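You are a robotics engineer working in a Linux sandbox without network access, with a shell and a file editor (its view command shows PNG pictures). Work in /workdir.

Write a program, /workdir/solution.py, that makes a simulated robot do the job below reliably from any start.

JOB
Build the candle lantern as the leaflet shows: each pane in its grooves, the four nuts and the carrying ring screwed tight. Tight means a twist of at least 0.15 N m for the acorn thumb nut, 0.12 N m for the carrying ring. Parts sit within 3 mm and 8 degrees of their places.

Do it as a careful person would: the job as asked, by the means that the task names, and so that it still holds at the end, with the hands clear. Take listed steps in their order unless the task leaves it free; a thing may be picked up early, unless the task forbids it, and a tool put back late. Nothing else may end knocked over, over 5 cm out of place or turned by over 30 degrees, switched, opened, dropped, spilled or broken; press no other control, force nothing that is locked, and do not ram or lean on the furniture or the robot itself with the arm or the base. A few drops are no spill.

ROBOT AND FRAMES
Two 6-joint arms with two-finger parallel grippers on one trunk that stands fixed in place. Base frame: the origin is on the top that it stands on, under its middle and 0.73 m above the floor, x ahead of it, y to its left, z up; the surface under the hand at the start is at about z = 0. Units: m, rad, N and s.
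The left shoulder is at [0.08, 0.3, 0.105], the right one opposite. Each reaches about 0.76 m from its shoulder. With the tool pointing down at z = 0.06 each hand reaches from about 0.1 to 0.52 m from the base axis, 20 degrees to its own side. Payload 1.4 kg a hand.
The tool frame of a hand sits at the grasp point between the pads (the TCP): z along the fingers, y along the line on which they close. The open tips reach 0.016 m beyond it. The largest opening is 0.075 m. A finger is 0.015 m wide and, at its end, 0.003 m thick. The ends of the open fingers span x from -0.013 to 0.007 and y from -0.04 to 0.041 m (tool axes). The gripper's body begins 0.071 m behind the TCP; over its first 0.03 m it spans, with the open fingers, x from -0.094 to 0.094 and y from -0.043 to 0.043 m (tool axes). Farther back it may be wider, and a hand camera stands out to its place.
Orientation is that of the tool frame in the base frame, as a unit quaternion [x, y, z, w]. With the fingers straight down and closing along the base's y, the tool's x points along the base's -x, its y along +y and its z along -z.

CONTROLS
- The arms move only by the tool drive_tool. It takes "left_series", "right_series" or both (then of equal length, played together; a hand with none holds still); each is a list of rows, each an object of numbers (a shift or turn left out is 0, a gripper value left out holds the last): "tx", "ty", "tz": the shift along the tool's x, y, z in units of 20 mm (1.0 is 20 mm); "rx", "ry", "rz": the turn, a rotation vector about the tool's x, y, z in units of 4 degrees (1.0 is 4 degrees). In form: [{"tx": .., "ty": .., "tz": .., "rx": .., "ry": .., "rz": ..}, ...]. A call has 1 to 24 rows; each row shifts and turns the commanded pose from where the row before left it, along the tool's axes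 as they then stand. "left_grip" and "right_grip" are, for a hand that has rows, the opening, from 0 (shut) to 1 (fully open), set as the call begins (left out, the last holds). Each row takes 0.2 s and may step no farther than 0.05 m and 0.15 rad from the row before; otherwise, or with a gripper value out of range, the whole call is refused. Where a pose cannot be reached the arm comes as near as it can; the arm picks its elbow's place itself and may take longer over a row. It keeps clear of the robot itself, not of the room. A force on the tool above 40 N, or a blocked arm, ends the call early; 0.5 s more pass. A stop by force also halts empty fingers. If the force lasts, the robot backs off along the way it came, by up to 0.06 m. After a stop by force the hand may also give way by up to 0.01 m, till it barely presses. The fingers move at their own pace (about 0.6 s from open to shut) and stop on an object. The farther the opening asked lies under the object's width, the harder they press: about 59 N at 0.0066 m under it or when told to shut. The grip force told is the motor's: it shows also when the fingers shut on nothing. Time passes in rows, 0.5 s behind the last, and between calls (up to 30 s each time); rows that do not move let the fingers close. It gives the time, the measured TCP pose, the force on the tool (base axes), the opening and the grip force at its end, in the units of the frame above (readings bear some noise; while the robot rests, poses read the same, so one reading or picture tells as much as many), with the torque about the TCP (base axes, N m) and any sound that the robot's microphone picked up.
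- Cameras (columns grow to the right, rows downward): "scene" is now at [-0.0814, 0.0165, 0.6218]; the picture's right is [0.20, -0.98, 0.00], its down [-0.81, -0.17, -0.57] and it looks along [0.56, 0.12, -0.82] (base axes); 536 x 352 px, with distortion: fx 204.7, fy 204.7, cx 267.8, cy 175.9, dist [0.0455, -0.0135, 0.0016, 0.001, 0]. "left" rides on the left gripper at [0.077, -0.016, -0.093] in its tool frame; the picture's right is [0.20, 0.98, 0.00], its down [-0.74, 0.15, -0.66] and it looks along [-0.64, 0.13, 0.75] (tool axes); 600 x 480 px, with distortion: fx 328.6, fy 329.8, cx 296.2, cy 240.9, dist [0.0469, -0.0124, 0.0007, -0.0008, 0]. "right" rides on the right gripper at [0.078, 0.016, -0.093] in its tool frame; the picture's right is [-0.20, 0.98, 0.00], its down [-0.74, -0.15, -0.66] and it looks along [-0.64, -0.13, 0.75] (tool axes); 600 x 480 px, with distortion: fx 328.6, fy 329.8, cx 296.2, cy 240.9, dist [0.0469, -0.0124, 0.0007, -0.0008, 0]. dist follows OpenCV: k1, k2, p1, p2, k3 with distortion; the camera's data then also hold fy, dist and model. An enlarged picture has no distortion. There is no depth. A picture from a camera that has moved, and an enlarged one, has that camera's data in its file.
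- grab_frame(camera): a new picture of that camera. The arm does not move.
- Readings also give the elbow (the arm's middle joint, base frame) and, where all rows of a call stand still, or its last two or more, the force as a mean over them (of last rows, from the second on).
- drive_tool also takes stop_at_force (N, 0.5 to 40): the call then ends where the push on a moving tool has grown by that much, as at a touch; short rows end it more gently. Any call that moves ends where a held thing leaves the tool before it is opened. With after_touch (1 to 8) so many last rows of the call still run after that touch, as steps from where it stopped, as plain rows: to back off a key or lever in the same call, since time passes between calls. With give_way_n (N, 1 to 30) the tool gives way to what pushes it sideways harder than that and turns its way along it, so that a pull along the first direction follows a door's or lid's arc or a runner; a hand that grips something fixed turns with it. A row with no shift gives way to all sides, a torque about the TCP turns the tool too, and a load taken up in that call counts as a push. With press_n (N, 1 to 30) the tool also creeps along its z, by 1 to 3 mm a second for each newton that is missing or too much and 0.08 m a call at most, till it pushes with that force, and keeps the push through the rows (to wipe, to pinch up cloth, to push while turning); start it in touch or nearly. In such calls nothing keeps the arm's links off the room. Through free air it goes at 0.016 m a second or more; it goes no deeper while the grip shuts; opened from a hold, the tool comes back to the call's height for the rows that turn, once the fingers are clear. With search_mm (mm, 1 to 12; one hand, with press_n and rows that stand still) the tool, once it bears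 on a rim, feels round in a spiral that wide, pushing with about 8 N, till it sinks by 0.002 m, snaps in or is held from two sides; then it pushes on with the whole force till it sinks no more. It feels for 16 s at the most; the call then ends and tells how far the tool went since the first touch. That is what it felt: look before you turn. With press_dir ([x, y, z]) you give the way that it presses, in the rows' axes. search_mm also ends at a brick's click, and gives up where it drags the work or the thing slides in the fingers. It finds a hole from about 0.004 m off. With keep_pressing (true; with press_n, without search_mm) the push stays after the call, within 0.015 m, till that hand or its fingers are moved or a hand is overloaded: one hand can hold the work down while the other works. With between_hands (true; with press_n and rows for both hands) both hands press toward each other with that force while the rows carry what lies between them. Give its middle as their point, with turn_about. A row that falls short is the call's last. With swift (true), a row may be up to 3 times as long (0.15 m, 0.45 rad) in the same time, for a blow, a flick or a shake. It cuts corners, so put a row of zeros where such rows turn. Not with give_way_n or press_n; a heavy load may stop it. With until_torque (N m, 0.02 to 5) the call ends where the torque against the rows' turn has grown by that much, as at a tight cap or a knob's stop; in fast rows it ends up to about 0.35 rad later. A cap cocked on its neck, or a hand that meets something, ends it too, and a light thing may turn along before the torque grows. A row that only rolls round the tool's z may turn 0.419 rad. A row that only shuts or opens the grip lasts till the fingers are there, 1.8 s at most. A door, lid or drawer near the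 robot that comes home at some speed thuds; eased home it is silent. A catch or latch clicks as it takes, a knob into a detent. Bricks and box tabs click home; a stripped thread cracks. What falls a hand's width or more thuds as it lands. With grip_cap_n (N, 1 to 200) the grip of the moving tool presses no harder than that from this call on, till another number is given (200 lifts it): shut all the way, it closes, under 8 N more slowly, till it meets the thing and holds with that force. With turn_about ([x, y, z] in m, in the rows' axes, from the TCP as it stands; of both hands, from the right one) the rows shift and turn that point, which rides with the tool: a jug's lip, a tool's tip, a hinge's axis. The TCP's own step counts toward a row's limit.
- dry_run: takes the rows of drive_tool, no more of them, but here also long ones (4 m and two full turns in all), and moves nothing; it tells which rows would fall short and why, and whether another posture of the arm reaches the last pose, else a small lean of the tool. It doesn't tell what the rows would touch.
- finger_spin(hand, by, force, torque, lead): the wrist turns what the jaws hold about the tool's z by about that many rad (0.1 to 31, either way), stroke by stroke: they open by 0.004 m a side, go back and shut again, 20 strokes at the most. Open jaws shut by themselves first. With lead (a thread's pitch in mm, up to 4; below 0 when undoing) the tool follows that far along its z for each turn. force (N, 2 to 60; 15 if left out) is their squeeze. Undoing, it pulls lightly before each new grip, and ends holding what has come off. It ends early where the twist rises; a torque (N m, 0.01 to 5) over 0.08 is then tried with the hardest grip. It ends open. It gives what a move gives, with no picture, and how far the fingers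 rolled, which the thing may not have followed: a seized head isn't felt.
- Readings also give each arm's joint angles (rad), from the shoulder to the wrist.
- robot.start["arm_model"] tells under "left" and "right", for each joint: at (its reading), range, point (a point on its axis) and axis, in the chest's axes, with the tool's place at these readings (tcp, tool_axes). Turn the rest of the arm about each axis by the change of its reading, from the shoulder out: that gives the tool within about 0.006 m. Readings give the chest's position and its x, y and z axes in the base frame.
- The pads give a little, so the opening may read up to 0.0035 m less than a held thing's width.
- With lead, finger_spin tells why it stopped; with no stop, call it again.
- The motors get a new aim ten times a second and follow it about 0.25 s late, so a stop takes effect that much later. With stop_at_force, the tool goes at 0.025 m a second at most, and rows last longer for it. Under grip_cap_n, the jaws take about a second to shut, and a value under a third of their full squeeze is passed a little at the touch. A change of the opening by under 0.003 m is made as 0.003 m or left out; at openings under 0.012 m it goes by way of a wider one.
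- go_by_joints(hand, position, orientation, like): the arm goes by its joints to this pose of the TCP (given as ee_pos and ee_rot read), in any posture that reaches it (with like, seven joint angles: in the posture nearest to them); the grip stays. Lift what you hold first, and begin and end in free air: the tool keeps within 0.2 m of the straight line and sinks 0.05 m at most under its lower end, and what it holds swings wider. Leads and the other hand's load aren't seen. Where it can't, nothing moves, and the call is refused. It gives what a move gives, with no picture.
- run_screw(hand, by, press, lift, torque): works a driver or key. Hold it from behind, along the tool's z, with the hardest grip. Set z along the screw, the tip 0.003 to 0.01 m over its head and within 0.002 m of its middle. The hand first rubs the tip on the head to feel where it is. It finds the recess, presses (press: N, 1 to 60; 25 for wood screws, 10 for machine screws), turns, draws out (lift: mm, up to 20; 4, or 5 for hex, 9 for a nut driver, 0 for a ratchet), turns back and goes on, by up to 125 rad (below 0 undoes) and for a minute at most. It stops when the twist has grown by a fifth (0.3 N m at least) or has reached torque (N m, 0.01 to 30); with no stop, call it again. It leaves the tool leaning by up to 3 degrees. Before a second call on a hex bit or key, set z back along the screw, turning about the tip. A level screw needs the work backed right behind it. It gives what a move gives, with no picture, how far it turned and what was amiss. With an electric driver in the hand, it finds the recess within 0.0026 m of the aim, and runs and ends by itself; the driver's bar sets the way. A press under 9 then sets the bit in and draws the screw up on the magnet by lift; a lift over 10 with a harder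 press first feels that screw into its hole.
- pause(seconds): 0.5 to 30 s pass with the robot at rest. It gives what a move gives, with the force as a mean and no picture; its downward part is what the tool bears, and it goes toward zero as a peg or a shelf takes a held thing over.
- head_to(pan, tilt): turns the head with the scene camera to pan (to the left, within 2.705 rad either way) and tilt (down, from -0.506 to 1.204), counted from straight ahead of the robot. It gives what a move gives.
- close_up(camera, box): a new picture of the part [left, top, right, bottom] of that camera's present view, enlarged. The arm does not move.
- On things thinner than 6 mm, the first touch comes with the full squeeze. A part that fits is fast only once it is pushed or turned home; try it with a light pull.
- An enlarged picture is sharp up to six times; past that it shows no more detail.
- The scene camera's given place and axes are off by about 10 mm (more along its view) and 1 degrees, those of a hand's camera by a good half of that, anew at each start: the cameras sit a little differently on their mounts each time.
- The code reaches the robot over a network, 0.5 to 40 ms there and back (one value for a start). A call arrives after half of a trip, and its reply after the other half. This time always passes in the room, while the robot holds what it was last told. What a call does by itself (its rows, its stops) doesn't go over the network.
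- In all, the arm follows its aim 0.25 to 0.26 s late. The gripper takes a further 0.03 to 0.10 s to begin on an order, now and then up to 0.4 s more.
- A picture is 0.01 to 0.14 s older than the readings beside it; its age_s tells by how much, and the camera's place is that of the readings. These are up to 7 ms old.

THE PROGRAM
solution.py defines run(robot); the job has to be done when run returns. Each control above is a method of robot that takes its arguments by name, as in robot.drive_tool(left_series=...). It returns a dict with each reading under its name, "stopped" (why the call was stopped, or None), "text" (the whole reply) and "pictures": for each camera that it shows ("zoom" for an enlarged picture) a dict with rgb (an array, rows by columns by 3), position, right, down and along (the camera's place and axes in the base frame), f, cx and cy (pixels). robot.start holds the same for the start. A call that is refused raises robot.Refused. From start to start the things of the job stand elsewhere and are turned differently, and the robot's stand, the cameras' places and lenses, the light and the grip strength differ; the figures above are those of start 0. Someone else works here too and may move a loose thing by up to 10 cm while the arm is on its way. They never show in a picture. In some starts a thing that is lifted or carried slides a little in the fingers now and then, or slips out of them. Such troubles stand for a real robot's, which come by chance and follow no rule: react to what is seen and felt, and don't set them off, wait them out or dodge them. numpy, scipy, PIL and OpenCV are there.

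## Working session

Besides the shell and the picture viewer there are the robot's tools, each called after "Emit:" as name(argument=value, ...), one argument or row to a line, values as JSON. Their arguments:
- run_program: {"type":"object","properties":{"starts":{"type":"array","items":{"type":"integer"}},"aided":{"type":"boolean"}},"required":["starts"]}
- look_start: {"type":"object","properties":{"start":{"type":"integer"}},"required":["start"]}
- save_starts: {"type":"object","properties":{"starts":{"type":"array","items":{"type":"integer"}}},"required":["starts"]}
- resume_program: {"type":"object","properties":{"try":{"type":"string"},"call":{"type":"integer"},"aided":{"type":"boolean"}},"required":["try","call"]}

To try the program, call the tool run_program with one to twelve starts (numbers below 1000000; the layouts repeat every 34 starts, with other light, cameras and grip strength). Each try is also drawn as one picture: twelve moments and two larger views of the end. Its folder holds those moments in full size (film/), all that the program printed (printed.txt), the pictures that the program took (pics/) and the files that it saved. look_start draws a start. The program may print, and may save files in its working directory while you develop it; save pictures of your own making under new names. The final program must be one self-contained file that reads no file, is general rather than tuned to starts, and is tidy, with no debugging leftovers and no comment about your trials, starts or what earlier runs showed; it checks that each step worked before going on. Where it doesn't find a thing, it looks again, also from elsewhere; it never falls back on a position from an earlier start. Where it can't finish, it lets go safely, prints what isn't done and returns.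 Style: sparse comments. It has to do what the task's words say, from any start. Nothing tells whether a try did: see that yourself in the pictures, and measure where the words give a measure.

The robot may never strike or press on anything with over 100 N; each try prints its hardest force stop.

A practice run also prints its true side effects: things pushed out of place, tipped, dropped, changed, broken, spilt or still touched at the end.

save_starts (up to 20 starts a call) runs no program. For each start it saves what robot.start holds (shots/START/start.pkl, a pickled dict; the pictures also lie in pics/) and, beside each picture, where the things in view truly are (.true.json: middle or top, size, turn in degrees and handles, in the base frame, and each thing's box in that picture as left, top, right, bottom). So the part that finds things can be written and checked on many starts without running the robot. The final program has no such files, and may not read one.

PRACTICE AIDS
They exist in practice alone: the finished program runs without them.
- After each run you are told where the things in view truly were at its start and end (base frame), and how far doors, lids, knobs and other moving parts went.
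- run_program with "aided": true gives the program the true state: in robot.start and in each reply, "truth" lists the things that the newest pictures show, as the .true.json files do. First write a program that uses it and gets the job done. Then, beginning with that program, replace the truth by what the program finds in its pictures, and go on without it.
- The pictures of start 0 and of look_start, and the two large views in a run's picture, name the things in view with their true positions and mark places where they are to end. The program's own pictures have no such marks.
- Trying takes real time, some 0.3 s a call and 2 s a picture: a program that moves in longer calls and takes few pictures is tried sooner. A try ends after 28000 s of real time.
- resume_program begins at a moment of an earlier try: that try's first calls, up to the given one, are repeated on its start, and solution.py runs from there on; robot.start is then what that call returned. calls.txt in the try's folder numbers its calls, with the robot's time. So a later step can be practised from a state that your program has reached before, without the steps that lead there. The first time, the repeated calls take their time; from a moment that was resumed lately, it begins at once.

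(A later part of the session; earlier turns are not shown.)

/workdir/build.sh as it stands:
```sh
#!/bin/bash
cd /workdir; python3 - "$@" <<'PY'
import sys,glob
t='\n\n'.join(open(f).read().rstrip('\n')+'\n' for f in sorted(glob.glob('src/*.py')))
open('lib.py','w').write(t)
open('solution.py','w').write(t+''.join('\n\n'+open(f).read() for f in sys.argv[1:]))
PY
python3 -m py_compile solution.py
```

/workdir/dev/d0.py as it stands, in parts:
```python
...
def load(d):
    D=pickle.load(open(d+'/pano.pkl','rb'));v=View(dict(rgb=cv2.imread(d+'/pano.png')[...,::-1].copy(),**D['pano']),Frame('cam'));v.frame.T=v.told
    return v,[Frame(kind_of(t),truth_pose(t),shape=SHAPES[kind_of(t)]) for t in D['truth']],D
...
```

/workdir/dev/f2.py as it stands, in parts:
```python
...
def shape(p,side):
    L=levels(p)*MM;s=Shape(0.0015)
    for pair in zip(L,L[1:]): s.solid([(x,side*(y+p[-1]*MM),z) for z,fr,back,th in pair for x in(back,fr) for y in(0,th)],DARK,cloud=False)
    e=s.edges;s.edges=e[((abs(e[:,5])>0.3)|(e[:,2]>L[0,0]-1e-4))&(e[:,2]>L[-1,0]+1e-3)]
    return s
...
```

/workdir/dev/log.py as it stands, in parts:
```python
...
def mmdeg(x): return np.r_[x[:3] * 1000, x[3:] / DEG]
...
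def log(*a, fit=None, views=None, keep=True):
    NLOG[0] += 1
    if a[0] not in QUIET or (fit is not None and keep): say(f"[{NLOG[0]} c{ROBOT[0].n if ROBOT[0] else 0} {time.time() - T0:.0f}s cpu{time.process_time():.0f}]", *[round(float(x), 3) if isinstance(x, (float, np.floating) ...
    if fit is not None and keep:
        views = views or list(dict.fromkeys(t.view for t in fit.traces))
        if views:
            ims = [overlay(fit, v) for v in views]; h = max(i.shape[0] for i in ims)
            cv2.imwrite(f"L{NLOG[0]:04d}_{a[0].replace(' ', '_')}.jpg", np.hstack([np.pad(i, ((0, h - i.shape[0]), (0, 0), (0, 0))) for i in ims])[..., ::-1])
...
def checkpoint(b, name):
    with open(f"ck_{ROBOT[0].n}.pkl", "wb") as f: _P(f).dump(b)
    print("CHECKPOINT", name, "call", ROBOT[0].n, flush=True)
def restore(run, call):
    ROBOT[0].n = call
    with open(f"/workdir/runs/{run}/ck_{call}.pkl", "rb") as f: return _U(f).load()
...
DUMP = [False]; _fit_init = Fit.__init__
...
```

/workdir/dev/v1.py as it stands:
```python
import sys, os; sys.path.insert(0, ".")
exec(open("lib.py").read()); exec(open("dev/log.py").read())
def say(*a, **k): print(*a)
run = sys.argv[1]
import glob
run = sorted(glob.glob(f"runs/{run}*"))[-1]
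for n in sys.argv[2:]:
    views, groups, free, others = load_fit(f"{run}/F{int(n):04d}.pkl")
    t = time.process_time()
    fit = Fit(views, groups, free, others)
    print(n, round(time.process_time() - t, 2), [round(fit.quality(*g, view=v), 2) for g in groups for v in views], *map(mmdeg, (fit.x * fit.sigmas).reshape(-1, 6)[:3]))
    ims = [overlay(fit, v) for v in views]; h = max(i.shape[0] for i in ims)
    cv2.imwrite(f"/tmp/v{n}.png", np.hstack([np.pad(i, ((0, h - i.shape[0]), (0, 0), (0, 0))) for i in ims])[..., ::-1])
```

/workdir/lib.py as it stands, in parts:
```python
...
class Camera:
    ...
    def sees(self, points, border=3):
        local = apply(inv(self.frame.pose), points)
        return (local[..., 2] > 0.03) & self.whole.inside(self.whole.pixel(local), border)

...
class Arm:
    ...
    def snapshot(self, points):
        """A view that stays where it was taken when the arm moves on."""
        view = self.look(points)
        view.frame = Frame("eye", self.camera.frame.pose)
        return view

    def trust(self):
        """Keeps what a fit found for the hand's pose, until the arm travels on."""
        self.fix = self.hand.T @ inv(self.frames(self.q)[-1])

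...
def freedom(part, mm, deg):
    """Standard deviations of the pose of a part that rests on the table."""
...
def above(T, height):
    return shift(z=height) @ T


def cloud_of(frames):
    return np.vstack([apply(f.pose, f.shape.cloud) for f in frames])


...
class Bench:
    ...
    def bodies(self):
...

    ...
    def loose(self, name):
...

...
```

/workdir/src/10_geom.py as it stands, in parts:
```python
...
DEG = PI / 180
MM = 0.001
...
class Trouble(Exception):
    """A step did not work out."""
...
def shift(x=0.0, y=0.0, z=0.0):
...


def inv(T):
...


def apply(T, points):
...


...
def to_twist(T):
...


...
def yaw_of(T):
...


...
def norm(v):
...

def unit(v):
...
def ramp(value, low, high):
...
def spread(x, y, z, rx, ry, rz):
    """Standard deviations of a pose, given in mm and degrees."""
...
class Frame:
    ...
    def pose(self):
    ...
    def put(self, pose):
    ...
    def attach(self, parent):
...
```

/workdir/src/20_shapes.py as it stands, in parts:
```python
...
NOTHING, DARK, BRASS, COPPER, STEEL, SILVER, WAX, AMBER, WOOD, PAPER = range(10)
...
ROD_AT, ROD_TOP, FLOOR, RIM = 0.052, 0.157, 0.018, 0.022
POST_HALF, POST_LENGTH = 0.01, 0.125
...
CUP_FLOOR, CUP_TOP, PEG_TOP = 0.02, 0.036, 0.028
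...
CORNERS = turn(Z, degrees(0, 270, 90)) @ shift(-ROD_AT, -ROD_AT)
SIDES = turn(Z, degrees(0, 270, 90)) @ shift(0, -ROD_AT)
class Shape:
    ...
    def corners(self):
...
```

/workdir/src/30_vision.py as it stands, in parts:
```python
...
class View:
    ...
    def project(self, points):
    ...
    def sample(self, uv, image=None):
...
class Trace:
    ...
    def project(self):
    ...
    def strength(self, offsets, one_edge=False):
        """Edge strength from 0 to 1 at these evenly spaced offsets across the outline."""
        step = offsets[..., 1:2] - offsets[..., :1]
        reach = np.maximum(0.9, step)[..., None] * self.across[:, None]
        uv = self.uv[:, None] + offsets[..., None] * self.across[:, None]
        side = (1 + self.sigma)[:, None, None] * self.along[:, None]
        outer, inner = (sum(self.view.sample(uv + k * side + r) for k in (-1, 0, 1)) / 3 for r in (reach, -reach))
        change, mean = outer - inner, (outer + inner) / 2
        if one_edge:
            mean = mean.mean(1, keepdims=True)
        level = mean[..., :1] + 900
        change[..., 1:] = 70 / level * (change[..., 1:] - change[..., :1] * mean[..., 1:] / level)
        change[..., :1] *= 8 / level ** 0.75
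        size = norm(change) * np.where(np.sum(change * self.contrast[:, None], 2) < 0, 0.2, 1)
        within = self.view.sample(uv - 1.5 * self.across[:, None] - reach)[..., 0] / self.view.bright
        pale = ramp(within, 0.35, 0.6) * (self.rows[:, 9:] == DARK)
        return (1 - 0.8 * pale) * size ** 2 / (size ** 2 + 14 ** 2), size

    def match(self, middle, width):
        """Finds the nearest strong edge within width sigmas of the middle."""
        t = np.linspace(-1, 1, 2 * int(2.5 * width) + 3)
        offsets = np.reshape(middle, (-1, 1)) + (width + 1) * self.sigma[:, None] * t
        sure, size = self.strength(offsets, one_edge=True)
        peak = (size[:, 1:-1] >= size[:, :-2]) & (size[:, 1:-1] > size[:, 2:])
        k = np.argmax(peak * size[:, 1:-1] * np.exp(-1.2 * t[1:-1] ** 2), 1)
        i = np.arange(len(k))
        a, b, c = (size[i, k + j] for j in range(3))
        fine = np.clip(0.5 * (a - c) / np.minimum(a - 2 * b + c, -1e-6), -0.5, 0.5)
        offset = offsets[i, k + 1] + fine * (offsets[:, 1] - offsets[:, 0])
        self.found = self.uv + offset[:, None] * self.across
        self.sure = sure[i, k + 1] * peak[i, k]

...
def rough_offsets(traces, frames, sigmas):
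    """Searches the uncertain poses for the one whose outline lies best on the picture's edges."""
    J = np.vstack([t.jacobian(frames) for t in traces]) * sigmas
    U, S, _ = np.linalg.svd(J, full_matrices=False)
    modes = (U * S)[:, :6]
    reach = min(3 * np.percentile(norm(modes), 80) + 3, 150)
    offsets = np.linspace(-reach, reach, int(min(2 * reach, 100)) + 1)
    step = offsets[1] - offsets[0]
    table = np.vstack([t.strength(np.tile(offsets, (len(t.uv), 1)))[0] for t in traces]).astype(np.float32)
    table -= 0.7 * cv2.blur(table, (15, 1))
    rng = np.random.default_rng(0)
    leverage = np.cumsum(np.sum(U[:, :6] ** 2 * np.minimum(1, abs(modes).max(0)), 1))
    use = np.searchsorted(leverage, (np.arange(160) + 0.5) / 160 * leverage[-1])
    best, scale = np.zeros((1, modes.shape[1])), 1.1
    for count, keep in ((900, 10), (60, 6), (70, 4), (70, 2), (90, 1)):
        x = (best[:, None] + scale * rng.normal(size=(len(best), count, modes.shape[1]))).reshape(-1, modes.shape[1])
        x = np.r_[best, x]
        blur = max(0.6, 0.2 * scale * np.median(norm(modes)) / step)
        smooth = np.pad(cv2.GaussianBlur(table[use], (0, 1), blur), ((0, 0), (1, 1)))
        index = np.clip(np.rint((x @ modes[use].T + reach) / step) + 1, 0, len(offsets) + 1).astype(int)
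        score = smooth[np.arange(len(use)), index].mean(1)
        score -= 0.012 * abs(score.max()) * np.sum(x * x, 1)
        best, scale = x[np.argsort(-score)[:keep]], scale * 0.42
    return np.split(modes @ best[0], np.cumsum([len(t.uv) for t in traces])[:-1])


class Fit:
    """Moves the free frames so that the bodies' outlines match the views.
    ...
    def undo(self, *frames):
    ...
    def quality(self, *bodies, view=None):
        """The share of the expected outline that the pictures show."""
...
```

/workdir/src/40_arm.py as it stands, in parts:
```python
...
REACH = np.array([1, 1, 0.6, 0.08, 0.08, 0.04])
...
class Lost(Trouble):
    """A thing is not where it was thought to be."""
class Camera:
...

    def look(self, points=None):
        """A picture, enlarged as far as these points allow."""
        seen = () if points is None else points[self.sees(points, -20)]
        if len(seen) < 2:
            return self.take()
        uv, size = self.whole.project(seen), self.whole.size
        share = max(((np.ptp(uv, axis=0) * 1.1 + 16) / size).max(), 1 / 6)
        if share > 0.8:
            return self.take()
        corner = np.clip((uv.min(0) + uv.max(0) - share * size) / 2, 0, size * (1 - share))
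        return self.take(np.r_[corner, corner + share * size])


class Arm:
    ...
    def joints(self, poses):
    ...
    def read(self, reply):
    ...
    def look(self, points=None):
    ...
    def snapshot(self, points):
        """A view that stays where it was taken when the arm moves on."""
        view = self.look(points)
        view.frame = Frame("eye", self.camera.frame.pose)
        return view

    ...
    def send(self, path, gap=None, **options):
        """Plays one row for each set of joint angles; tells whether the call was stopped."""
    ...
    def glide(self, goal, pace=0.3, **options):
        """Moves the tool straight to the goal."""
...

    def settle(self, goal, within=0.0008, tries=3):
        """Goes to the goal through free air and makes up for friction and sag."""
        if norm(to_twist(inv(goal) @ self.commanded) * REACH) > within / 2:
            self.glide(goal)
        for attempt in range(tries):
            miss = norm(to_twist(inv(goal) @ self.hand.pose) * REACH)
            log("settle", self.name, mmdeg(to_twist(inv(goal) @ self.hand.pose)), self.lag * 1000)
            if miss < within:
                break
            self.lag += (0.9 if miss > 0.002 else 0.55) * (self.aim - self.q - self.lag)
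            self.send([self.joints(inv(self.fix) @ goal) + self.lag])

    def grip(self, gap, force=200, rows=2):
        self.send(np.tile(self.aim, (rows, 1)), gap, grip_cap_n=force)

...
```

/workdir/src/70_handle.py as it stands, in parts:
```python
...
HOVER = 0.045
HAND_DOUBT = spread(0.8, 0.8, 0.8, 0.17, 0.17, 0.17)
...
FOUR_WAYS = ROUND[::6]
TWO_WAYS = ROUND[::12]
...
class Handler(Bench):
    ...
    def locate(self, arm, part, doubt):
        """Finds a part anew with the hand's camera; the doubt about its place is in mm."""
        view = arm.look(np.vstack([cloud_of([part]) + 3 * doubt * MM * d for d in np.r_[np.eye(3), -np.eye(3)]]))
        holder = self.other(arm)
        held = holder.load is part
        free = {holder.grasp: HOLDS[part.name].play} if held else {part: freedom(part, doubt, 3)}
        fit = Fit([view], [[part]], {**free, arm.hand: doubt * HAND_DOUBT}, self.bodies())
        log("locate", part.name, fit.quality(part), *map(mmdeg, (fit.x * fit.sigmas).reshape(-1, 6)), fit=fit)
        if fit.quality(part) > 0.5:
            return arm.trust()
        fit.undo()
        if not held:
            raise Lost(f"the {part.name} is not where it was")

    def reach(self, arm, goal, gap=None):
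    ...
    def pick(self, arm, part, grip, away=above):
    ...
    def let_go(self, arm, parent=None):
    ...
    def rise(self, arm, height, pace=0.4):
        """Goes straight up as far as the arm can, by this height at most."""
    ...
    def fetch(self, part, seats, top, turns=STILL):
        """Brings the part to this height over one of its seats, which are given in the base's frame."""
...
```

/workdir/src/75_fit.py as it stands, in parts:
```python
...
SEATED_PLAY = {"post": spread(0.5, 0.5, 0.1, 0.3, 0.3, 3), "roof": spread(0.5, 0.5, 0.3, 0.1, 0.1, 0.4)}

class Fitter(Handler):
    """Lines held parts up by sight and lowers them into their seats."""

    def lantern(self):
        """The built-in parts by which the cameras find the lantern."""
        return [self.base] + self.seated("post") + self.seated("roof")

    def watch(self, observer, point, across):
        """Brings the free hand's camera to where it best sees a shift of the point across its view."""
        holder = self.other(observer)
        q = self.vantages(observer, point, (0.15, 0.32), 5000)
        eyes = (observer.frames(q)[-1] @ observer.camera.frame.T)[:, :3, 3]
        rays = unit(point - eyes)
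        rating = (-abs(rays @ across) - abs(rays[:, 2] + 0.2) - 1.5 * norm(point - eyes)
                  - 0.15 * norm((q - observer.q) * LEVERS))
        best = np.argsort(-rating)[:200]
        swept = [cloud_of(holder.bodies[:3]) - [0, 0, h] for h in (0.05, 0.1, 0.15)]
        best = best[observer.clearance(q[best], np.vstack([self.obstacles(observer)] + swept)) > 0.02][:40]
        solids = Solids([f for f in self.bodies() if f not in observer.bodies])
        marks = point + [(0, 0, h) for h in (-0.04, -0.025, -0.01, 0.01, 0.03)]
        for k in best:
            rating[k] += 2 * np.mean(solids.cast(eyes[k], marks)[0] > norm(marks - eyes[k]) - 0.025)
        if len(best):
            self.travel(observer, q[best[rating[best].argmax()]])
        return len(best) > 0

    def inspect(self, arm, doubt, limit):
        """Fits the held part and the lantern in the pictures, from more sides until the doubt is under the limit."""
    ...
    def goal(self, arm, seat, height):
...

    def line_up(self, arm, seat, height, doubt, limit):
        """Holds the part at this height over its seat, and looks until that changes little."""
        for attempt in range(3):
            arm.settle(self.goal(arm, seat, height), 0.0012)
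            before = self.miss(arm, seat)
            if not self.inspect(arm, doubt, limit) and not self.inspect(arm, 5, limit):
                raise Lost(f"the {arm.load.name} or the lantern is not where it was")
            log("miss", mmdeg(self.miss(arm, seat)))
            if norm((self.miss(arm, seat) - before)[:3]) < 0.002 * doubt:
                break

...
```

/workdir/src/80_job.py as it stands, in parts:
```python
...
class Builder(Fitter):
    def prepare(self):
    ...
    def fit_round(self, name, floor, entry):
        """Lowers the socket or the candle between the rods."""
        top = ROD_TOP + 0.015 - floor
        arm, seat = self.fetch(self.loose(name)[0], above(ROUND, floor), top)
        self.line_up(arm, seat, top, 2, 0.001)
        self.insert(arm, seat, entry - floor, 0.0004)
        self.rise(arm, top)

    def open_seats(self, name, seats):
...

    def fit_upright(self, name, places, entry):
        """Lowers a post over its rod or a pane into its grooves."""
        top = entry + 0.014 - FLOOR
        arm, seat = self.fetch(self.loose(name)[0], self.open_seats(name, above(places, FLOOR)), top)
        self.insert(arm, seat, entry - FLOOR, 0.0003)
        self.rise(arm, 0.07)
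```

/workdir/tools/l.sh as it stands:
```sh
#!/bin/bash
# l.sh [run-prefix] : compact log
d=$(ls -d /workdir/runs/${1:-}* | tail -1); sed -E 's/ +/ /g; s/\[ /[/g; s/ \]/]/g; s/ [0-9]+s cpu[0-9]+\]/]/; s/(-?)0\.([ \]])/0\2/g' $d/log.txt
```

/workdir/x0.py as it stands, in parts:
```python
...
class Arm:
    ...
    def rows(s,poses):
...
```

```bash
cd /workdir
python3 - <<'EOF'
p='src/40_arm.py'; s=open(p).read()
old=s[s.index("    def settle(self"):s.index("    def grip(self")]
new='''    def settle(self, goal, within=0.0008, tries=3, tip=None):
        """Goes to the goal through free air and makes up for friction and sag; a tip is a point in the tool's frame."""
        if norm(to_twist(inv(goal) @ self.commanded) * REACH) > within / 2:
            self.glide(goal)
        for attempt in range(tries):
            miss = norm(to_twist(inv(goal) @ self.hand.pose) * REACH)
            log("settle", self.name, mmdeg(to_twist(inv(goal) @ self.hand.pose)), self.lag * 1000)
            if tip is not None:
                miss = max(miss / 3, norm((apply(goal, tip) - apply(self.hand.pose, tip))[:2]))
            if miss < within:
                break
            self.lag += (0.9 if miss > 0.002 else 0.55) * (self.aim - self.q - self.lag)
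            self.send([self.joints(inv(self.fix) @ goal) + self.lag])

'''
s=s.replace(old,new)
s=s.replace('''    def look(self, points=None):
        return self.camera.look(points)

''','').replace("view = self.look(points)","view = self.camera.look(points)")
open(p,'w').write(s)
import re
for p in ('src/60_bench.py','src/70_handle.py','src/75_fit.py'):
    s=open(p).read().replace("arm.look(","arm.camera.look(")
    open(p,'w').write(s)
p='src/75_fit.py'; s=open(p).read()
s=s[:s.index("    def line_up(self")]+'''    def line_up(self, arm, seat, height, doubt, limit, within):
        """Holds the part at this height over its seat, and looks until it hangs there."""
        for attempt in range(3):
            self.hover(arm, seat, height, within)
            if not self.inspect(arm, doubt, limit) and not self.inspect(arm, 5, limit):
                raise Lost(f"the {arm.load.name} or the lantern is not where it was")
            log("miss", mmdeg(self.miss(arm, seat)))
            if norm(self.miss(arm, seat)[:2]) < within:
                return
            doubt = 0.7
        self.hover(arm, seat, height, within)

    def hover(self, arm, seat, height, within):
        arm.settle(self.goal(arm, seat, height), 0.8 * within, 5, (arm.grasp.T @ arm.load.T)[:3, 3])

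    def lower(self, arm, seat, height, pace=0.1, **options):
        """Moves the part to this height over its seat; tells how far it stays off."""
        stopped = arm.glide(self.goal(arm, seat, height), pace, **options)
        log("lowered", height * 1000, mmdeg(self.miss(arm, seat)), arm.force, stopped)
        x, y, z = self.miss(arm, seat)[:3]
        return max(z - height, 0.7 * np.hypot(x, y))

    def enter(self, arm, seat, entry, limit, depth=0.013):
        """Brings the held part into the guide that it meets at the entry height, feeling whether it is held up."""
        self.watching = False
        self.line_up(arm, seat, entry + 0.014, 2, limit, 0.008)
        # A part that is held up slides away from the soft wrist, so it is best aimed a little toward the wrist.
        ahead = unit(apply(inv(self.base.pose), arm.hand.pose[:3, 3] + arm.hand.pose[:3, 2])[:2])
        for along, across in PECKS * limit / 0.0003:
            aim = shift(*along * ahead + across * ahead[::-1] * [-1, 1]) @ seat
            self.line_up(arm, aim, entry + 0.005, 0.7, limit, 3 * limit)
            if all(self.lower(arm, aim, entry - d) < 0.0025 for d in np.linspace(0.004, depth, int(depth / 0.004))):
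                return
            self.lower(arm, aim, entry + 0.007)
        raise Trouble(f"the {arm.load.name} does not go in")

    def insert(self, arm, seat, entry, limit):
        self.enter(arm, seat, entry, limit, min(0.013, entry - 0.002))
        if self.lower(arm, seat, 0.008, 0.25, stop_at_force=20) > 0.004 or self.lower(arm, seat, -0.003) > 0.007:
            raise Trouble(f"the {arm.load.name} does not go home")
        arm.load.put(self.base.pose @ seat)
        self.let_go(arm, self.base)
'''
s=s.replace('''

class Fitter''','''
PECKS = MM * np.array([(-0.8, 0), (-1, 0), (-1, 0.8), (-1, -0.8), (-2, 0), (0.3, 0), (-1, 1.6), (-1, -1.6), (-3, 0), (1.3, 0)])


class Fitter''',1)
open(p,'w').write(s)
p='src/80_job.py'; s=open(p).read()
s=s.replace("self.line_up(arm, seat, top, 2, 0.001)","self.line_up(arm, seat, top, 2, 0.001, 0.004)")
open(p,'w').write(s)
EOF
cat > dev/r5.py <<'EOF'
@guarded
def run(robot):
    DUMP[0] = True
    b = restore("029_start10", 297)
    for k in range(2):
        b.fit_upright("post", CORNERS, ROD_TOP); checkpoint(b, "post")
EOF
./build.sh dev/log.py dev/r5.py
```

```text
(no output)
```

Emit:
resume_program(
  try="029_start10",
  call=297,
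)

```text
start 10: the program ran to its end; ended at 369 s after 7 calls; force stops 0; side effects: none; picture: runs/030_start10/film.png
truly, at the start (base frame, m): lantern base middle [0.268, -0.002, 0.079], turned -8.0 degrees; candle socket middle [0.192, 0.197, 0.018], turned -44.0 degrees; wax candle middle [0.294, -0.186, 0.032], turned -51.0 degrees; grooved corner post middle [0.424, 0.173, 0.01], turned -105.0 degrees; amber pane middle [0.39, -0.264, 0.067], turned -129.0 degrees; grooved corner post middle [0.338, 0.228, 0.01], turned -93.0 degrees; amber pane middle [0.427, -0.294, 0.067], turned -129.0 degrees; grooved corner post middle [0.277, 0.311, 0.01], turned -91.0 degrees; amber pane middle [0.455, -0.317, 0.067], turned -129.0 degrees; grooved corner post middle [0.231, 0.391, 0.01], turned -121.0 degrees; amber pane middle [0.488, -0.343, 0.067], turned -129.0 degrees; lantern roof middle [0.442, 0.009, 0.037], turned -169.0 degrees; acorn thumb nut middle [0.501, -0.128, 0.015], turned -146.0 degrees; acorn thumb nut middle [0.23, -0.118, 0.015], turned -79.0 degrees; acorn thumb nut middle [0.555, -0.136, 0.015], turned 123.0 degrees; acorn thumb nut middle [0.351, -0.111, 0.015], turned 69.0 degrees
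truly, at the end (base frame, m): lantern base middle [0.268, -0.002, 0.079], turned -8.0 degrees; candle socket middle [0.268, -0.003, 0.036], turned -113.0 degrees; wax candle middle [0.268, -0.002, 0.07], turned -69.0 degrees; grooved corner post middle [0.424, 0.173, 0.01], turned -105.0 degrees; amber pane middle [0.39, -0.264, 0.067], turned -129.0 degrees; grooved corner post middle [0.338, 0.228, 0.01], turned -93.0 degrees; amber pane middle [0.427, -0.294, 0.067], turned -129.0 degrees; grooved corner post middle [0.312, -0.06, 0.081], turned 173.0 degrees; amber pane middle [0.455, -0.317, 0.067], turned -129.0 degrees; grooved corner post middle [0.209, -0.047, 0.081], turned -9.0 degrees; amber pane middle [0.488, -0.343, 0.067], turned -129.0 degrees; lantern roof middle [0.442, 0.009, 0.037], turned -169.0 degrees; acorn thumb nut middle [0.501, -0.128, 0.015], turned -146.0 degrees; acorn thumb nut middle [0.23, -0.118, 0.015], turned -79.0 degrees; acorn thumb nut middle [0.555, -0.136, 0.015], turned 123.0 degrees; acorn thumb nut middle [0.351, -0.111, 0.015], turned 69.0 degrees
_upright
    arm, seat = self.fetch(self.loose(name)[0], self.open_seats(name, above(places, FLOOR)), top)
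  File "solution.py", line 1601, in fetch
    arm = self.take(first, k, part)
  File "solution.py", line 1524, in take
    self.pick(choice.arm, part, HOLDS[part.name].grips[k])
  File "solution.py", line 1487, in pick
    self.locate(arm, part, 2)
  File "solution.py", line 1474, in locate
    raise Lost(f"the {part.name} is not where it was")
<run_path>.Lost: the post is not where it was
```

```bash
cd /workdir && tools/l.sh | cut -c1-200
```

```text
[1 c297] plan post 0.0 left [0.96, 0.0, 1.05, 0.7]
[2 c297] passes 0.689
[3 c301] locate post 0.773 [-0.86 -0. -3.02 0.02 -0.03 -0.01] [-0.02 -0.57 -2.96 0.32 0.73 -0.22]
[6 c304] locate post 0.455 [0.68 0. 0.04 0.07 -0.22 -0.] [0.3 0.44 0.39 -0.02 0.8 -0.03]
```

```bash
cd /workdir && python3 tools/m.py /tmp/a.png 2 1 runs/030_start10/L0003_locate.jpg runs/030_start10/L0006_locate.jpg
```

```text
(no output)
```

View /tmp/a.png

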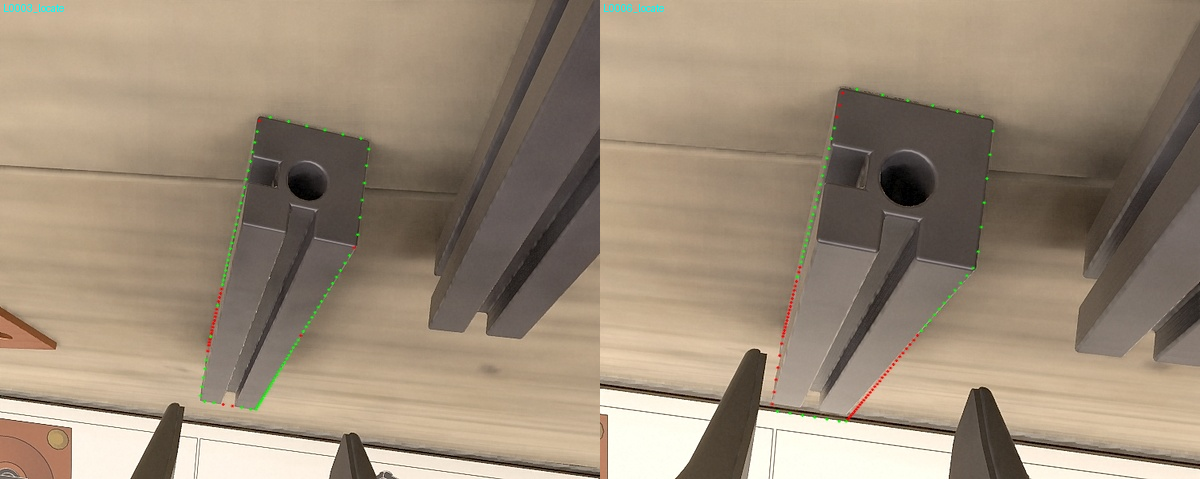

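```bash
cd /workdir && python3 - <<'EOF'
p='src/30_vision.py'; s=open(p).read()
old=s[s.index("        within = self.view.sample(uv - 1.5"):s.index("    def match(self")]
new='''        return size ** 2 / (size ** 2 + 14 ** 2), size

    def likeness(self, offsets):
        """Edge strength, with less credit where a dark part would look pale."""
        within = self.view.sample(self.uv[:, None] + (offsets[:, None] - 3) * self.across[:, None])[..., 0]
        pale = ramp(within / self.view.bright, 0.35, 0.7) * (self.rows[:, 9:] == DARK)
        return (1 - 0.4 * pale) * self.strength(np.tile(offsets, (len(self.uv), 1)))[0]

'''
s=s.replace(old,new)
s=s.replace("t.strength(np.tile(offsets, (len(t.uv), 1)))[0] for t in traces","t.likeness(offsets) for t in traces")
open(p,'w').write(s)
EOF
./build.sh dev/log.py dev/r5.py; python3 dev/v1.py 030 3 6;  python3 dev/v1.py 029 4 5 9 24 42 44 49
```

```text
3 0.02 [0.82] [-0.84 -0.   -3.01  0.02 -0.06 -0.01] [-0.02 -0.56 -2.96  0.31  0.76 -0.21]
6 0.02 [0.74] [ 0.8   0.   -0.42  0.01 -0.38 -0.  ] [ 0.21  0.51 -0.16 -0.03  0.07 -0.04]
4 0.09 [0.93, 0.94, 0.0, 0.9] [-1.83  1.37 -1.78 -1.1   0.3  -1.55] [ 4.67 -1.18 -1.58  0.61  0.16 -0.28] [-0.43  0.03  0.01  0.01 -0.07 -0.08]
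5 0.12 [0.9, 0.94, 0.93, 0.0, 0.9, 0.9] [ 0.27  0.74 -3.83  0.11  0.63 -0.76] [ 4.   -0.11  1.62 -0.03 -0.16 -0.25] [-0.38  0.17  0.01  0.02 -0.1  -0.06]
9 0.12 [0.92, 0.91, 0.84, 0.0, 0.93, 0.89] [-1.13  0.06  0.14  0.14  0.28  0.09] [ 5.28  0.34  3.17  0.29 -0.14  0.35] [ 0.38  0.04  0.01  0.04 -0.04  0.02]
24 0.12 [0.91, 0.94, 0.93, 0.0, 0.88, 0.87] [0.68 0.03 0.79 0.05 0.11 0.02] [-0.3   0.08  0.02  0.03 -0.03  0.02] [ 0.11 -0.07  0.    0.02 -0.01 -0.  ]
42 0.02 [0.9] [ 0.38 -0.   -1.42  0.02  0.01 -0.05] [ 0.84  0.13 -2.8   2.26  0.75 -0.11]
44 0.02 [0.83] [ 0.67 -0.01 -0.91 -0.   -0.27 -0.02] [ 0.51  0.4  -2.47  0.25 -0.23 -0.04]
49 0.01 [0.94] [ 0.23 -0.01 -0.36  0.24 -3.09 -0.24] [ 0.33 -1.19 -4.4   0.03 -0.44 -0.66]
```

Emit:
resume_program(
  try="029_start10",
  call=297,
)

```text
start 10: the program ran to its end; ended at 515 s after 112 calls; force stops 0; side effects: none; picture: runs/031_start10/film.png
truly, at the start (base frame, m): lantern base middle [0.268, -0.002, 0.079], turned -8.0 degrees; candle socket middle [0.192, 0.197, 0.018], turned -44.0 degrees; wax candle middle [0.294, -0.186, 0.032], turned -51.0 degrees; grooved corner post middle [0.424, 0.173, 0.01], turned -105.0 degrees; amber pane middle [0.39, -0.264, 0.067], turned -129.0 degrees; grooved corner post middle [0.338, 0.228, 0.01], turned -93.0 degrees; amber pane middle [0.427, -0.294, 0.067], turned -129.0 degrees; grooved corner post middle [0.277, 0.311, 0.01], turned -91.0 degrees; amber pane middle [0.455, -0.317, 0.067], turned -129.0 degrees; grooved corner post middle [0.231, 0.391, 0.01], turned -121.0 degrees; amber pane middle [0.488, -0.343, 0.067], turned -129.0 degrees; lantern roof middle [0.442, 0.009, 0.037], turned -169.0 degrees; acorn thumb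 nut middle [0.501, -0.128, 0.015], turned -146.0 degrees; acorn thumb nut middle [0.23, -0.118, 0.015], turned -79.0 degrees; acorn thumb nut middle [0.555, -0.136, 0.015], turned 123.0 degrees; acorn thumb nut middle [0.351, -0.111, 0.015], turned 69.0 degrees
truly, at the end (base frame, m): lantern base middle [0.268, -0.002, 0.079], turned -8.0 degrees; candle socket middle [0.268, -0.003, 0.036], turned -113.0 degrees; wax candle middle [0.268, -0.002, 0.07], turned -69.0 degrees; grooved corner post middle [0.224, 0.057, 0.081], turned -10.0 degrees; amber pane middle [0.39, -0.264, 0.067], turned -129.0 degrees; grooved corner post middle [0.327, 0.042, 0.085], turned -102.0 degrees; amber pane middle [0.427, -0.294, 0.067], turned -129.0 degrees; grooved corner post middle [0.312, -0.06, 0.081], turned 173.0 degrees; amber pane middle [0.455, -0.317, 0.067], turned -129.0 degrees; grooved corner post middle [0.209, -0.047, 0.081], turned -9.0 degrees; amber pane middle [0.488, -0.343, 0.067], turned -129.0 degrees; lantern roof middle [0.442, 0.009, 0.037], turned -169.0 degrees; acorn thumb nut middle [0.501, -0.128, 0.015], turned -146.0 degrees; acorn thumb nut middle [0.23, -0.118, 0.015], turned -79.0 degrees; acorn thumb nut middle [0.555, -0.136, 0.015], turned 123.0 degrees; acorn thumb nut middle [0.351, -0.111, 0.015], turned 69.0 degrees
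CHECKPOINT post call 353
CHECKPOINT post call 409
```

```bash
cd /workdir && tools/l.sh | cut -c1-200
```

```text
[1 c297] plan post 0.0 left [0.96, 0.0, 1.05, 0.7]
[2 c297] passes 0.689
[3 c301] locate post 0.818 [-0.84 -0. -3. 0.02 -0.05 -0.01] [-0.01 -0.55 -2.93 0.31 0.75 -0.22]
[6 c304] locate post 0.727 [0.77 0. -0.42 -0. -0.34 -0.01] [0.21 0.49 -0.17 0.02 -0.01 -0.08]
[11 c308] at grip [0. -0.25 -0.24 -0.01 0.15 -0.12]
[12 c309] gripped post 19.9 52.9
[13 c314] locate post 0.944 [0.46 -0. -0.44 -0.09 0.03 -0.11] [-4.33 0.54 -4.83 -0.25 -0.16 0.19]
[15 c316] locate post 0.917 [0.08 -0.02 -0.12 -0.02 -0.28 -0.09] [-0.31 0.53 -0.21 -0.08 0. 0.04]
[19 c319] at grip [0.28 -0.62 0.31 0.08 0.16 -0.04]
[20 c320] gripped post 19.9 52.6
[23 c328] inspect post [0.92, 0.94, 0.78, 0.91] 1.151 [0.3 -0.03 0.9 -0.22 1.48 0.16] [1.56 -2.66 -0.21 -1.34 0.44 -0.45] [-0.25 -0.01 -0. 0.02 -0.01 -0.01]
[24 c331] inspect post [0.94, 0.95, 0.93, 0.72, 0.91, 0.95] 0.183 [-1.14 -0.09 -0.45 -0.24 1.73 0.22] [2.64 -1.46 -0.12 -0.79 0.05 -0.63] [-0.24 -0.44 -0.01 0.02 -0.04 -0.04]
[25 c331] miss [6.37 -0.32 150.96 -0.61 -2.11 1.]
[28 c336] inspect post [0.94, 0.9, 0.93, 0.79, 0.89, 0.94] 0.175 [-0.26 -0.11 0.33 0.17 -0.15 0.18] [0.08 -0.51 -0.85 0.06 0.08 -0.06] [0.13 0.14 -0.02 0. -0.01 -0.02]
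[29 c336] miss [-0.07 1.46 144.25 0.09 0.05 -0.28]
[31 c340] inspect post [0.94, 0.85, 0.94, 0.79, 0.89, 0.96] 0.178 [0.14 0.06 -0.08 0.03 -0.01 0.] [-0.34 0.61 0.15 -0.05 -0.03 -0.] [-0.13 -0.11 -0.01 0.01 -0.02 -0.01]
[32 c340] miss [-0.84 -0.66 144.52 -0.1 0.13 -0.02]
[35 c345] inspect post [0.94, 0.81, 0.95, 0.79, 0.89, 0.95] 0.178 [0. 0.02 -0.04 0. 0.11 0.02] [-0.18 0.69 0.22 -0.05 0.02 -0.04] [-0.01 -0.07 -0.01 0.01 0.01 -0.]
[36 c345] miss [-0.47 -0.81 144.19 -0.11 0.08 -0.15]
[38 c347] lowered 135.0 [0.29 0.2 135.21 -0.04 -0.18 -0.25] [1.9 3.7 0.4] None
[39 c348] lowered 130.5 [-0.17 -0.73 130.92 -0.09 -0.09 -0.15] [0.9 0.6 -0.5] None
[40 c349] lowered 126.0 [-0.31 -1.16 124.95 -0.13 -0.2 -0.05] [1.5 2.6 -0.4] None
[41 c350] lowered 8.0 [1.11 -0.87 8.52 -0.15 -0.41 -0.2] [2.1 2.5 -1.2] None
[42 c351] lowered -3.0 [0.73 -1.57 -0.85 -0.06 -0.15 -0.15] [0.5 1.8 4.5] None
[43 c353] plan post 0.0 left [1.01, 0.0, 0.78, 0.41]
[44 c353] passes 0.4
[45 c357] locate post 0.855 [0.16 -0. -2.76 0.02 -0.22 -0.01] [-0.65 0.07 -3.42 0.44 0.56 -0.43]
[47 c359] locate post 0.709 [-0.5 -0. -0.6 -0. -0.14 0.] [0.19 -0.32 -0.36 -0.02 -0.06 0.05]
[52 c363] at grip [0.31 0.67 -0.93 0.07 -0.03 0.26]
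[53 c364] gripped post 19.9 52.7
[54 c369] locate post 0.948 [0.37 -0.01 -0.56 0.02 0.39 0.] [-5.1 -1.81 -4.35 0.21 -0.29 -0.14]
[56 c371] locate post 0.938 [0.13 0.01 0.04 -0.04 0.09 0.03] [0.19 0.3 -0.4 -0.01 0.04 0.03]
[59 c372] at grip [0.79 0.05 -0.5 -0.06 -0.04 0.06]
[60 c373] gripped post 19.9 53.0
[63 c381] inspect post [0.94, 0.9, 0.0, 0.94] 2.113 [-1.25 -0.16 -0.08 -0.14 -0.08 -0.12] [1.7 -3.2 -2.16 -0.18 0.21 -0.5] [0.2 0.74 -0. -0. -0.01 0.08]
[64 c384] inspect post [0.94, 0.89, 0.91, 0.0, 0.93, 0.9] 0.229 [-2.92 -0.63 1.7 -1.15 -0.22 -1.37] [5.02 -2.7 -1.61 -1.57 0.62 -1.41] [0.41 0.9 0. -0.04 0.03 -0.09]
[65 c384] miss [-3.03 4.23 150.94 0.79 -0.42 3.81]
[70 c391] inspect post [0.93, 0.91, 0.93, 0.0, 0.94, 0.84] 0.221 [-0.32 -0.11 0.32 0.04 -0.02 0.12] [-0.27 0.6 -0.02 -0.17 -0.03 0.03] [-0.3 -0.09 0. -0.04 0.02 -0.05]
[71 c391] miss [1.41 -0.95 144.46 -0.11 -0.32 -0.24]
[73 c395] inspect post [0.93, 0.91, 0.68, 0.0, 0.95, 0.9] 0.224 [-0.22 -0.11 0.19 0.06 0.22 0.21] [-0.24 0.81 -0.11 -0.22 -0.08 0.15] [-0.08 -0.14 0. -0.04 0.02 -0.01]
[74 c395] miss [1.38 -0.84 145.17 0.01 -0.49 -0.21]
[78 c401] inspect post [0.93, 0.89, 0.67, 0.0, 0.95, 0.92] 0.219 [-0.05 0.01 -0.06 0.09 0.16 0.18] [0.12 0.28 0.27 -0.06 -0.11 0.18] [-0.05 -0.04 0.01 -0.01 -0.01 0.01]
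[79 c401] miss [1.01 0.47 144.02 0.12 -0.38 -0.27]
[81 c403] lowered 135.0 [0.53 0.3 134.07 -0.06 -0.23 -0.25] [3.2 4.6 0.7] None
[82 c404] lowered 130.5 [0.17 -0.23 130.86 -0.25 -0.07 -0.23] [-2.6 -2. -5.5] None
[83 c405] lowered 126.0 [0.51 0.08 125.87 -0.25 -0.07 -0.23] [6.4 6.8 4.6] None
[84 c406] lowered 8.0 [2.62 0.53 7.72 0.11 -0.47 -0.18] [2.2 2.7 -0.3] None
[85 c407] lowered -3.0 [3. -0.84 2.19 -0.59 -0.52 -0.12] [-0.1 -2. 8.5] None
```

```bash
cd /workdir && python3 - <<'EOF'
p='src/70_handle.py'; s=open(p).read()
s=s.replace('''        if fit.quality(part) > 0.5:
            return arm.trust()
        fit.undo()
        if not held:
            raise Lost(f"the {part.name} is not where it was")
''','''        if fit.quality(part) < 0.5:
            fit.undo()
            if not held:
                raise Lost(f"the {part.name} is not where it was")
        arm.trust()
        return view
''')
open(p,'w').write(s)

p='src/75_fit.py'; s=open(p).read()
s=s.replace('''    def watch(self, observer, point, across):''','''    def watch(self, observer, point, across, dip=0.2):''').replace("abs(rays[:, 2] + 0.2)","abs(rays[:, 2] + dip)")
s=s[:s.index("    def insert(self")]+'''    def sits(self, part, seat):
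        """Checks by sight that a part that was let go lies in its seat."""
        others = [f for f in self.lantern() if f is not part]
        points, top = cloud_of(others + [part]), apply(part.pose, part.shape.corners.max(0) * [0, 0, 1])
        views = [self.head.look(points)] + [arm.snapshot(points) for arm in self.arms if arm.camera.sees(top, 20)]
        free = {part: spread(1, 1, 2.5, 0.5, 0.5, 2), self.base: freedom(self.base, 1, 0.5), self.head.frame: 0.4 * HAND_DOUBT,
                **{view.frame: 4 * HAND_DOUBT for view in views[1:]}, **{f: SEATED_PLAY[f.name] for f in others[1:]}}
        fit = Fit(views, [[part], others], free, self.bodies())
        fit.undo(self.head.frame)
        off = to_twist(inv(seat) @ part.T)
        log("sits", part.name, fit.quality(part), mmdeg(off), fit=fit, views=views)
        if fit.quality(part) < 0.4:
            raise Lost(f"the {part.name} is not in its place")
        return norm(off[:2]) < 0.003 and off[Z] < 0.0022

    def insert(self, arm, seat, entry, limit):
        """Lowers the held part into its seat, lets go, and tries again while it does not sit well."""
        part = arm.load
        self.enter(arm, seat, entry, limit, min(0.013, entry - 0.002))
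        # A post has to pass inside the base's rim, and then leaves the panes most room when pushed against it.
        outward = shift(*0.0025 * unit(seat[:3, 3] * [1, 1, 0]) * (part.name == "post"))
        for attempt in range(3):
            if self.lower(arm, inv(outward) @ seat, 0.009, 0.25, stop_at_force=20) > 0.005:
                raise Trouble(f"the {part.name} does not go home")
            self.lower(arm, inv(outward) @ seat, -0.003)
            self.lower(arm, outward @ seat, -0.001)
            part.attach(self.base)
            part.T, grip = seat, inv(part.pose) @ arm.hand.pose
            self.let_go(arm)
            self.rise(arm, HOVER)
            if self.sits(part, seat):
                return
            self.pick(arm, part, grip)
        raise Trouble(f"the {part.name} does not sit well")
'''
open(p,'w').write(s)

p='src/80_job.py'; s=open(p).read()
s=s[:s.index("    def fit_upright(")]+'''    def find_grooves(self, post):
        """Looks at two faces of a lying post and turns its frame so that the grooves lie on +x and +y."""
        middle = apply(post.pose, post.shape.core)
        arm = self.left if middle[Y] > 0 else self.right
        self.watch(arm, middle, post.pose[:3, Z], 0.7)
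        view = self.locate(arm, post, 4)
        eye = unit(apply(inv(post.pose), view.frame.pose[:3, 3]) - post.shape.core)
        across, along = np.meshgrid(np.linspace(-0.008, 0.008, 33), np.linspace(0.02, 0.105, 30))
        face = np.stack([POST_HALF + 0 * across, across, along], -1)
        grooved = np.zeros(4)
        for k, T in enumerate(FOUR_WAYS):
            if T[:3, X] @ eye > 0.3:
                shade = np.log(np.median(view.sample(view.project(apply(post.pose @ T, face)))[..., 0], 0))
                steps = abs(shade[3:] - shade[:-3])
                grooved[k] = np.clip(np.log(steps[7:-7].max() / 0.15), -1, 1)
                log("groove", k, T[:3, X] @ eye, T[:3, X] @ post.pose[2, :3], steps[7:-7].max(), np.r_[steps[:5], steps[-5:]].max())
        if np.count_nonzero(grooved) < 2:
            raise Trouble("the grooves of a post cannot be seen")
        post.T = post.T @ FOUR_WAYS[np.argmax(grooved + np.roll(grooved, -1) - np.roll(grooved, -2) - np.roll(grooved, -3))]
        log("grooves", grooved)

    def fit_post(self):
        post = self.loose("post")[0]
        self.find_grooves(post)
        self.fit_upright(post, CORNERS, ROD_TOP)

    def fit_pane(self):
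        self.fit_upright(self.loose("pane")[0], (SIDES[:, None] @ TWO_WAYS).reshape(-1, 4, 4), FLOOR + POST_LENGTH)

    def fit_upright(self, part, places, entry):
        """Lowers a post over its rod or a pane into its grooves."""
        arm, seat = self.fetch(part, self.open_seats(part.name, above(places, FLOOR)), ROD_TOP + 0.014 - FLOOR)
        self.insert(arm, seat, entry - FLOOR, 0.0003)
'''
s=s.replace("        self.rise(arm, top)\n","        self.rise(arm, top - HOVER)\n")
open(p,'w').write(s)
EOF
cat > dev/r3.py <<'EOF'
@guarded
def run(robot):
    DUMP[0] = False
    b = Builder(robot); b.prepare()
    log("calibrated", b.misses, b.base.T[:2, 3], yaw_of(b.base.T) / DEG)
    checkpoint(b, "prepared"); DUMP[0] = True
    b.fit_round("socket", FLOOR, PEG_TOP)
    b.fit_round("candle", FLOOR + CUP_FLOOR, FLOOR + CUP_TOP); checkpoint(b, "candle")
    for k in range(4): b.fit_post(); checkpoint(b, "post")
    for k in range(4): b.fit_pane(); checkpoint(b, "pane")
EOF
./build.sh dev/log.py dev/r3.py; python3 - <<'EOF'
import json,glob
for s in range(20):
    t=json.load(open(glob.glob(f'/workdir/shots/{s}/pics/*scene.true.json')[0]))
    t=t if isinstance(t,list) else t.get('things',t)
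    print(s,[(x['centre'][:2],x.get('yaw')) for x in t if 'base' in x['name']])
EOF
```

```text
0 [([0.246, 0.109], 95.0)]
1 [([0.298, 0.041], -86.0)]
2 [([0.304, 0.036], -83.0)]
3 [([0.268, -0.115], 101.0)]
4 [([0.301, -0.118], -101.0)]
5 [([0.274, -0.102], 18.0)]
6 [([0.28, -0.115], 129.0)]
7 [([0.234, -0.159], 168.0)]
8 [([0.283, -0.075], -113.0)]
9 [([0.301, -0.086], -101.0)]
10 [([0.268, -0.002], -8.0)]
11 [([0.392, -0.148], 5.0)]
12 [([0.31, -0.062], -80.0)]
13 [([0.303, -0.124], 179.0)]
14 [([0.157, 0.059], 175.0)]
15 [([0.175, 0.083], -61.0)]
16 [([0.173, -0.044], 14.0)]
17 [([0.144, -0.077], -86.0)]
18 [([0.286, 0.096], 151.0)]
19 [([0.291, -0.089], 80.0)]
```

Emit:
run_program(
  starts=[1,8],
)

```text
start 1: the program ran to its end; ended at 336 s after 235 calls; force stops 0; side effects: ln post3 is still touched; picture: runs/032_start1/film.png
truly, at the start (base frame, m): lantern base middle [0.298, 0.041, 0.079], turned -86.0 degrees; candle socket middle [0.222, -0.115, 0.018], turned -46.0 degrees; wax candle middle [0.244, 0.173, 0.032], turned -178.0 degrees; grooved corner post middle [0.298, 0.248, 0.01], turned -73.0 degrees; amber pane middle [0.319, -0.286, 0.067], turned -86.0 degrees; grooved corner post middle [0.342, 0.315, 0.01], turned -92.0 degrees; amber pane middle [0.361, -0.283, 0.067], turned -86.0 degrees; grooved corner post middle [0.307, 0.363, 0.01], turned -94.0 degrees; amber pane middle [0.397, -0.281, 0.067], turned -86.0 degrees; grooved corner post middle [0.398, 0.422, 0.01], turned -107.0 degrees; amber pane middle [0.439, -0.278, 0.067], turned -86.0 degrees; lantern roof middle [0.464, 0.191, 0.037], turned -96.0 degrees; acorn thumb nut middle [0.068, -0.085, 0.015], turned -36.0 degrees; acorn thumb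 nut middle [0.358, -0.099, 0.015], turned -114.0 degrees; acorn thumb nut middle [0.1, 0.069, 0.015], turned -8.0 degrees; acorn thumb nut middle [0.29, -0.152, 0.015], turned -69.0 degrees
truly, at the end (base frame, m): lantern base middle [0.298, 0.041, 0.079], turned -85.0 degrees; candle socket middle [0.297, 0.041, 0.036], turned -10.0 degrees; wax candle middle [0.298, 0.041, 0.07], turned -138.0 degrees; grooved corner post middle [0.251, -0.015, 0.081], turned 5.0 degrees; amber pane middle [0.319, -0.286, 0.067], turned -86.0 degrees; grooved corner post middle [0.342, 0.315, 0.01], turned -92.0 degrees; amber pane middle [0.361, -0.283, 0.067], turned -86.0 degrees; grooved corner post middle [0.354, -0.007, 0.081], turned -173.0 degrees; amber pane middle [0.397, -0.281, 0.067], turned -86.0 degrees; grooved corner post middle [0.216, 0.018, 0.274], turned 125.0 degrees; amber pane middle [0.439, -0.278, 0.067], turned -86.0 degrees; lantern roof middle [0.464, 0.191, 0.037], turned -96.0 degrees; acorn thumb nut middle [0.068, -0.085, 0.015], turned -36.0 degrees; acorn thumb nut middle [0.358, -0.099, 0.015], turned -114.0 degrees; acorn thumb nut middle [0.1, 0.069, 0.015], turned -8.0 degrees; acorn thumb nut middle [0.29, -0.152, 0.015], turned -69.0 degrees
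CHECKPOINT prepared call 58
CHECKPOINT candle call 117
CHECKPOINT post call 173
CHECKPOINT post call 211
 ROD_TOP)
  File "solution.py", line 1816, in fit_upright
    arm, seat = self.fetch(part, self.open_seats(part.name, above(places, FLOOR)), ROD_TOP + 0.014 - FLOOR)
  File "solution.py", line 1608, in fetch
    arm = self.hand_over(arm, hand, way, k)
  File "solution.py", line 1584, in hand_over
    self.pick(taker, part, HOLDS[part.name].grips[k], backed)
  File "solution.py", line 1499, in pick
    raise Lost(f"the fingers missed the {part.name}")
<run_path>.Lost: the fingers missed the post

start 8: the program ran to its end; ended at 295 s after 219 calls; force stops 0; side effects: none; picture: runs/032_start8/film.png
truly, at the start (base frame, m): lantern base middle [0.283, -0.075, 0.079], turned -113.0 degrees; candle socket middle [0.352, 0.112, 0.018], turned 21.0 degrees; wax candle middle [0.214, 0.063, 0.032], turned -76.0 degrees; grooved corner post middle [0.225, 0.136, 0.01], turned -96.0 degrees; amber pane middle [0.241, -0.381, 0.067], turned -81.0 degrees; grooved corner post middle [0.462, 0.213, 0.01], turned -67.0 degrees; amber pane middle [0.288, -0.373, 0.067], turned -81.0 degrees; grooved corner post middle [0.293, 0.21, 0.01], turned -99.0 degrees; amber pane middle [0.324, -0.368, 0.067], turned -81.0 degrees; grooved corner post middle [0.385, 0.32, 0.01], turned -120.0 degrees; amber pane middle [0.366, -0.361, 0.067], turned -81.0 degrees; lantern roof middle [0.48, 0.085, 0.037], turned -78.0 degrees; acorn thumb nut middle [0.45, -0.064, 0.015], turned 61.0 degrees; acorn thumb nut middle [0.44, -0.134, 0.015], turned 153.0 degrees; acorn thumb nut middle [0.092, 0.031, 0.015], turned -53.0 degrees; acorn thumb nut middle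 [0.358, -0.214, 0.015], turned -115.0 degrees
truly, at the end (base frame, m): lantern base middle [0.283, -0.075, 0.079], turned -113.0 degrees; candle socket middle [0.283, -0.075, 0.036], turned -47.0 degrees; wax candle middle [0.283, -0.075, 0.07], turned -62.0 degrees; grooved corner post middle [0.225, 0.136, 0.01], turned -96.0 degrees; amber pane middle [0.241, -0.381, 0.067], turned -81.0 degrees; grooved corner post middle [0.462, 0.213, 0.01], turned -67.0 degrees; amber pane middle [0.288, -0.373, 0.067], turned -81.0 degrees; grooved corner post middle [0.31, -0.143, 0.081], turned 157.0 degrees; amber pane middle [0.324, -0.368, 0.067], turned -81.0 degrees; grooved corner post middle [0.403, 0.288, 0.01], turned -108.0 degrees; amber pane middle [0.366, -0.361, 0.067], turned -81.0 degrees; lantern roof middle [0.48, 0.085, 0.037], turned -78.0 degrees; acorn thumb nut middle [0.45, -0.064, 0.015], turned 61.0 degrees; acorn thumb nut middle [0.44, -0.134, 0.015], turned 153.0 degrees; acorn thumb nut middle [0.092, 0.031, 0.015], turned -53.0 degrees; acorn thumb nut middle [0.358, -0.214, 0.015], turned -115.0 degrees
CHECKPOINT prepared call 59
CHECKPOINT candle call 139
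CHECKPOINT post call 206
  File "solution.py", line 1486, in reach
    self.travel(arm, arm.joints(goal), gap)
  File "solution.py", line 1218, in travel
    stopped = arm.play(path[1:], 0.7 if arm.load else 1.0, gap=gap)
  File "solution.py", line 852, in play
    return self.send(np.column_stack([np.interp(at, length, column) for column in path.T]), **options)
  File "solution.py", line 835, in send
    raise Lost(f"the {self.load.name} slipped out of the fingers")
<run_path>.Lost: the post slipped out of the fingers
```

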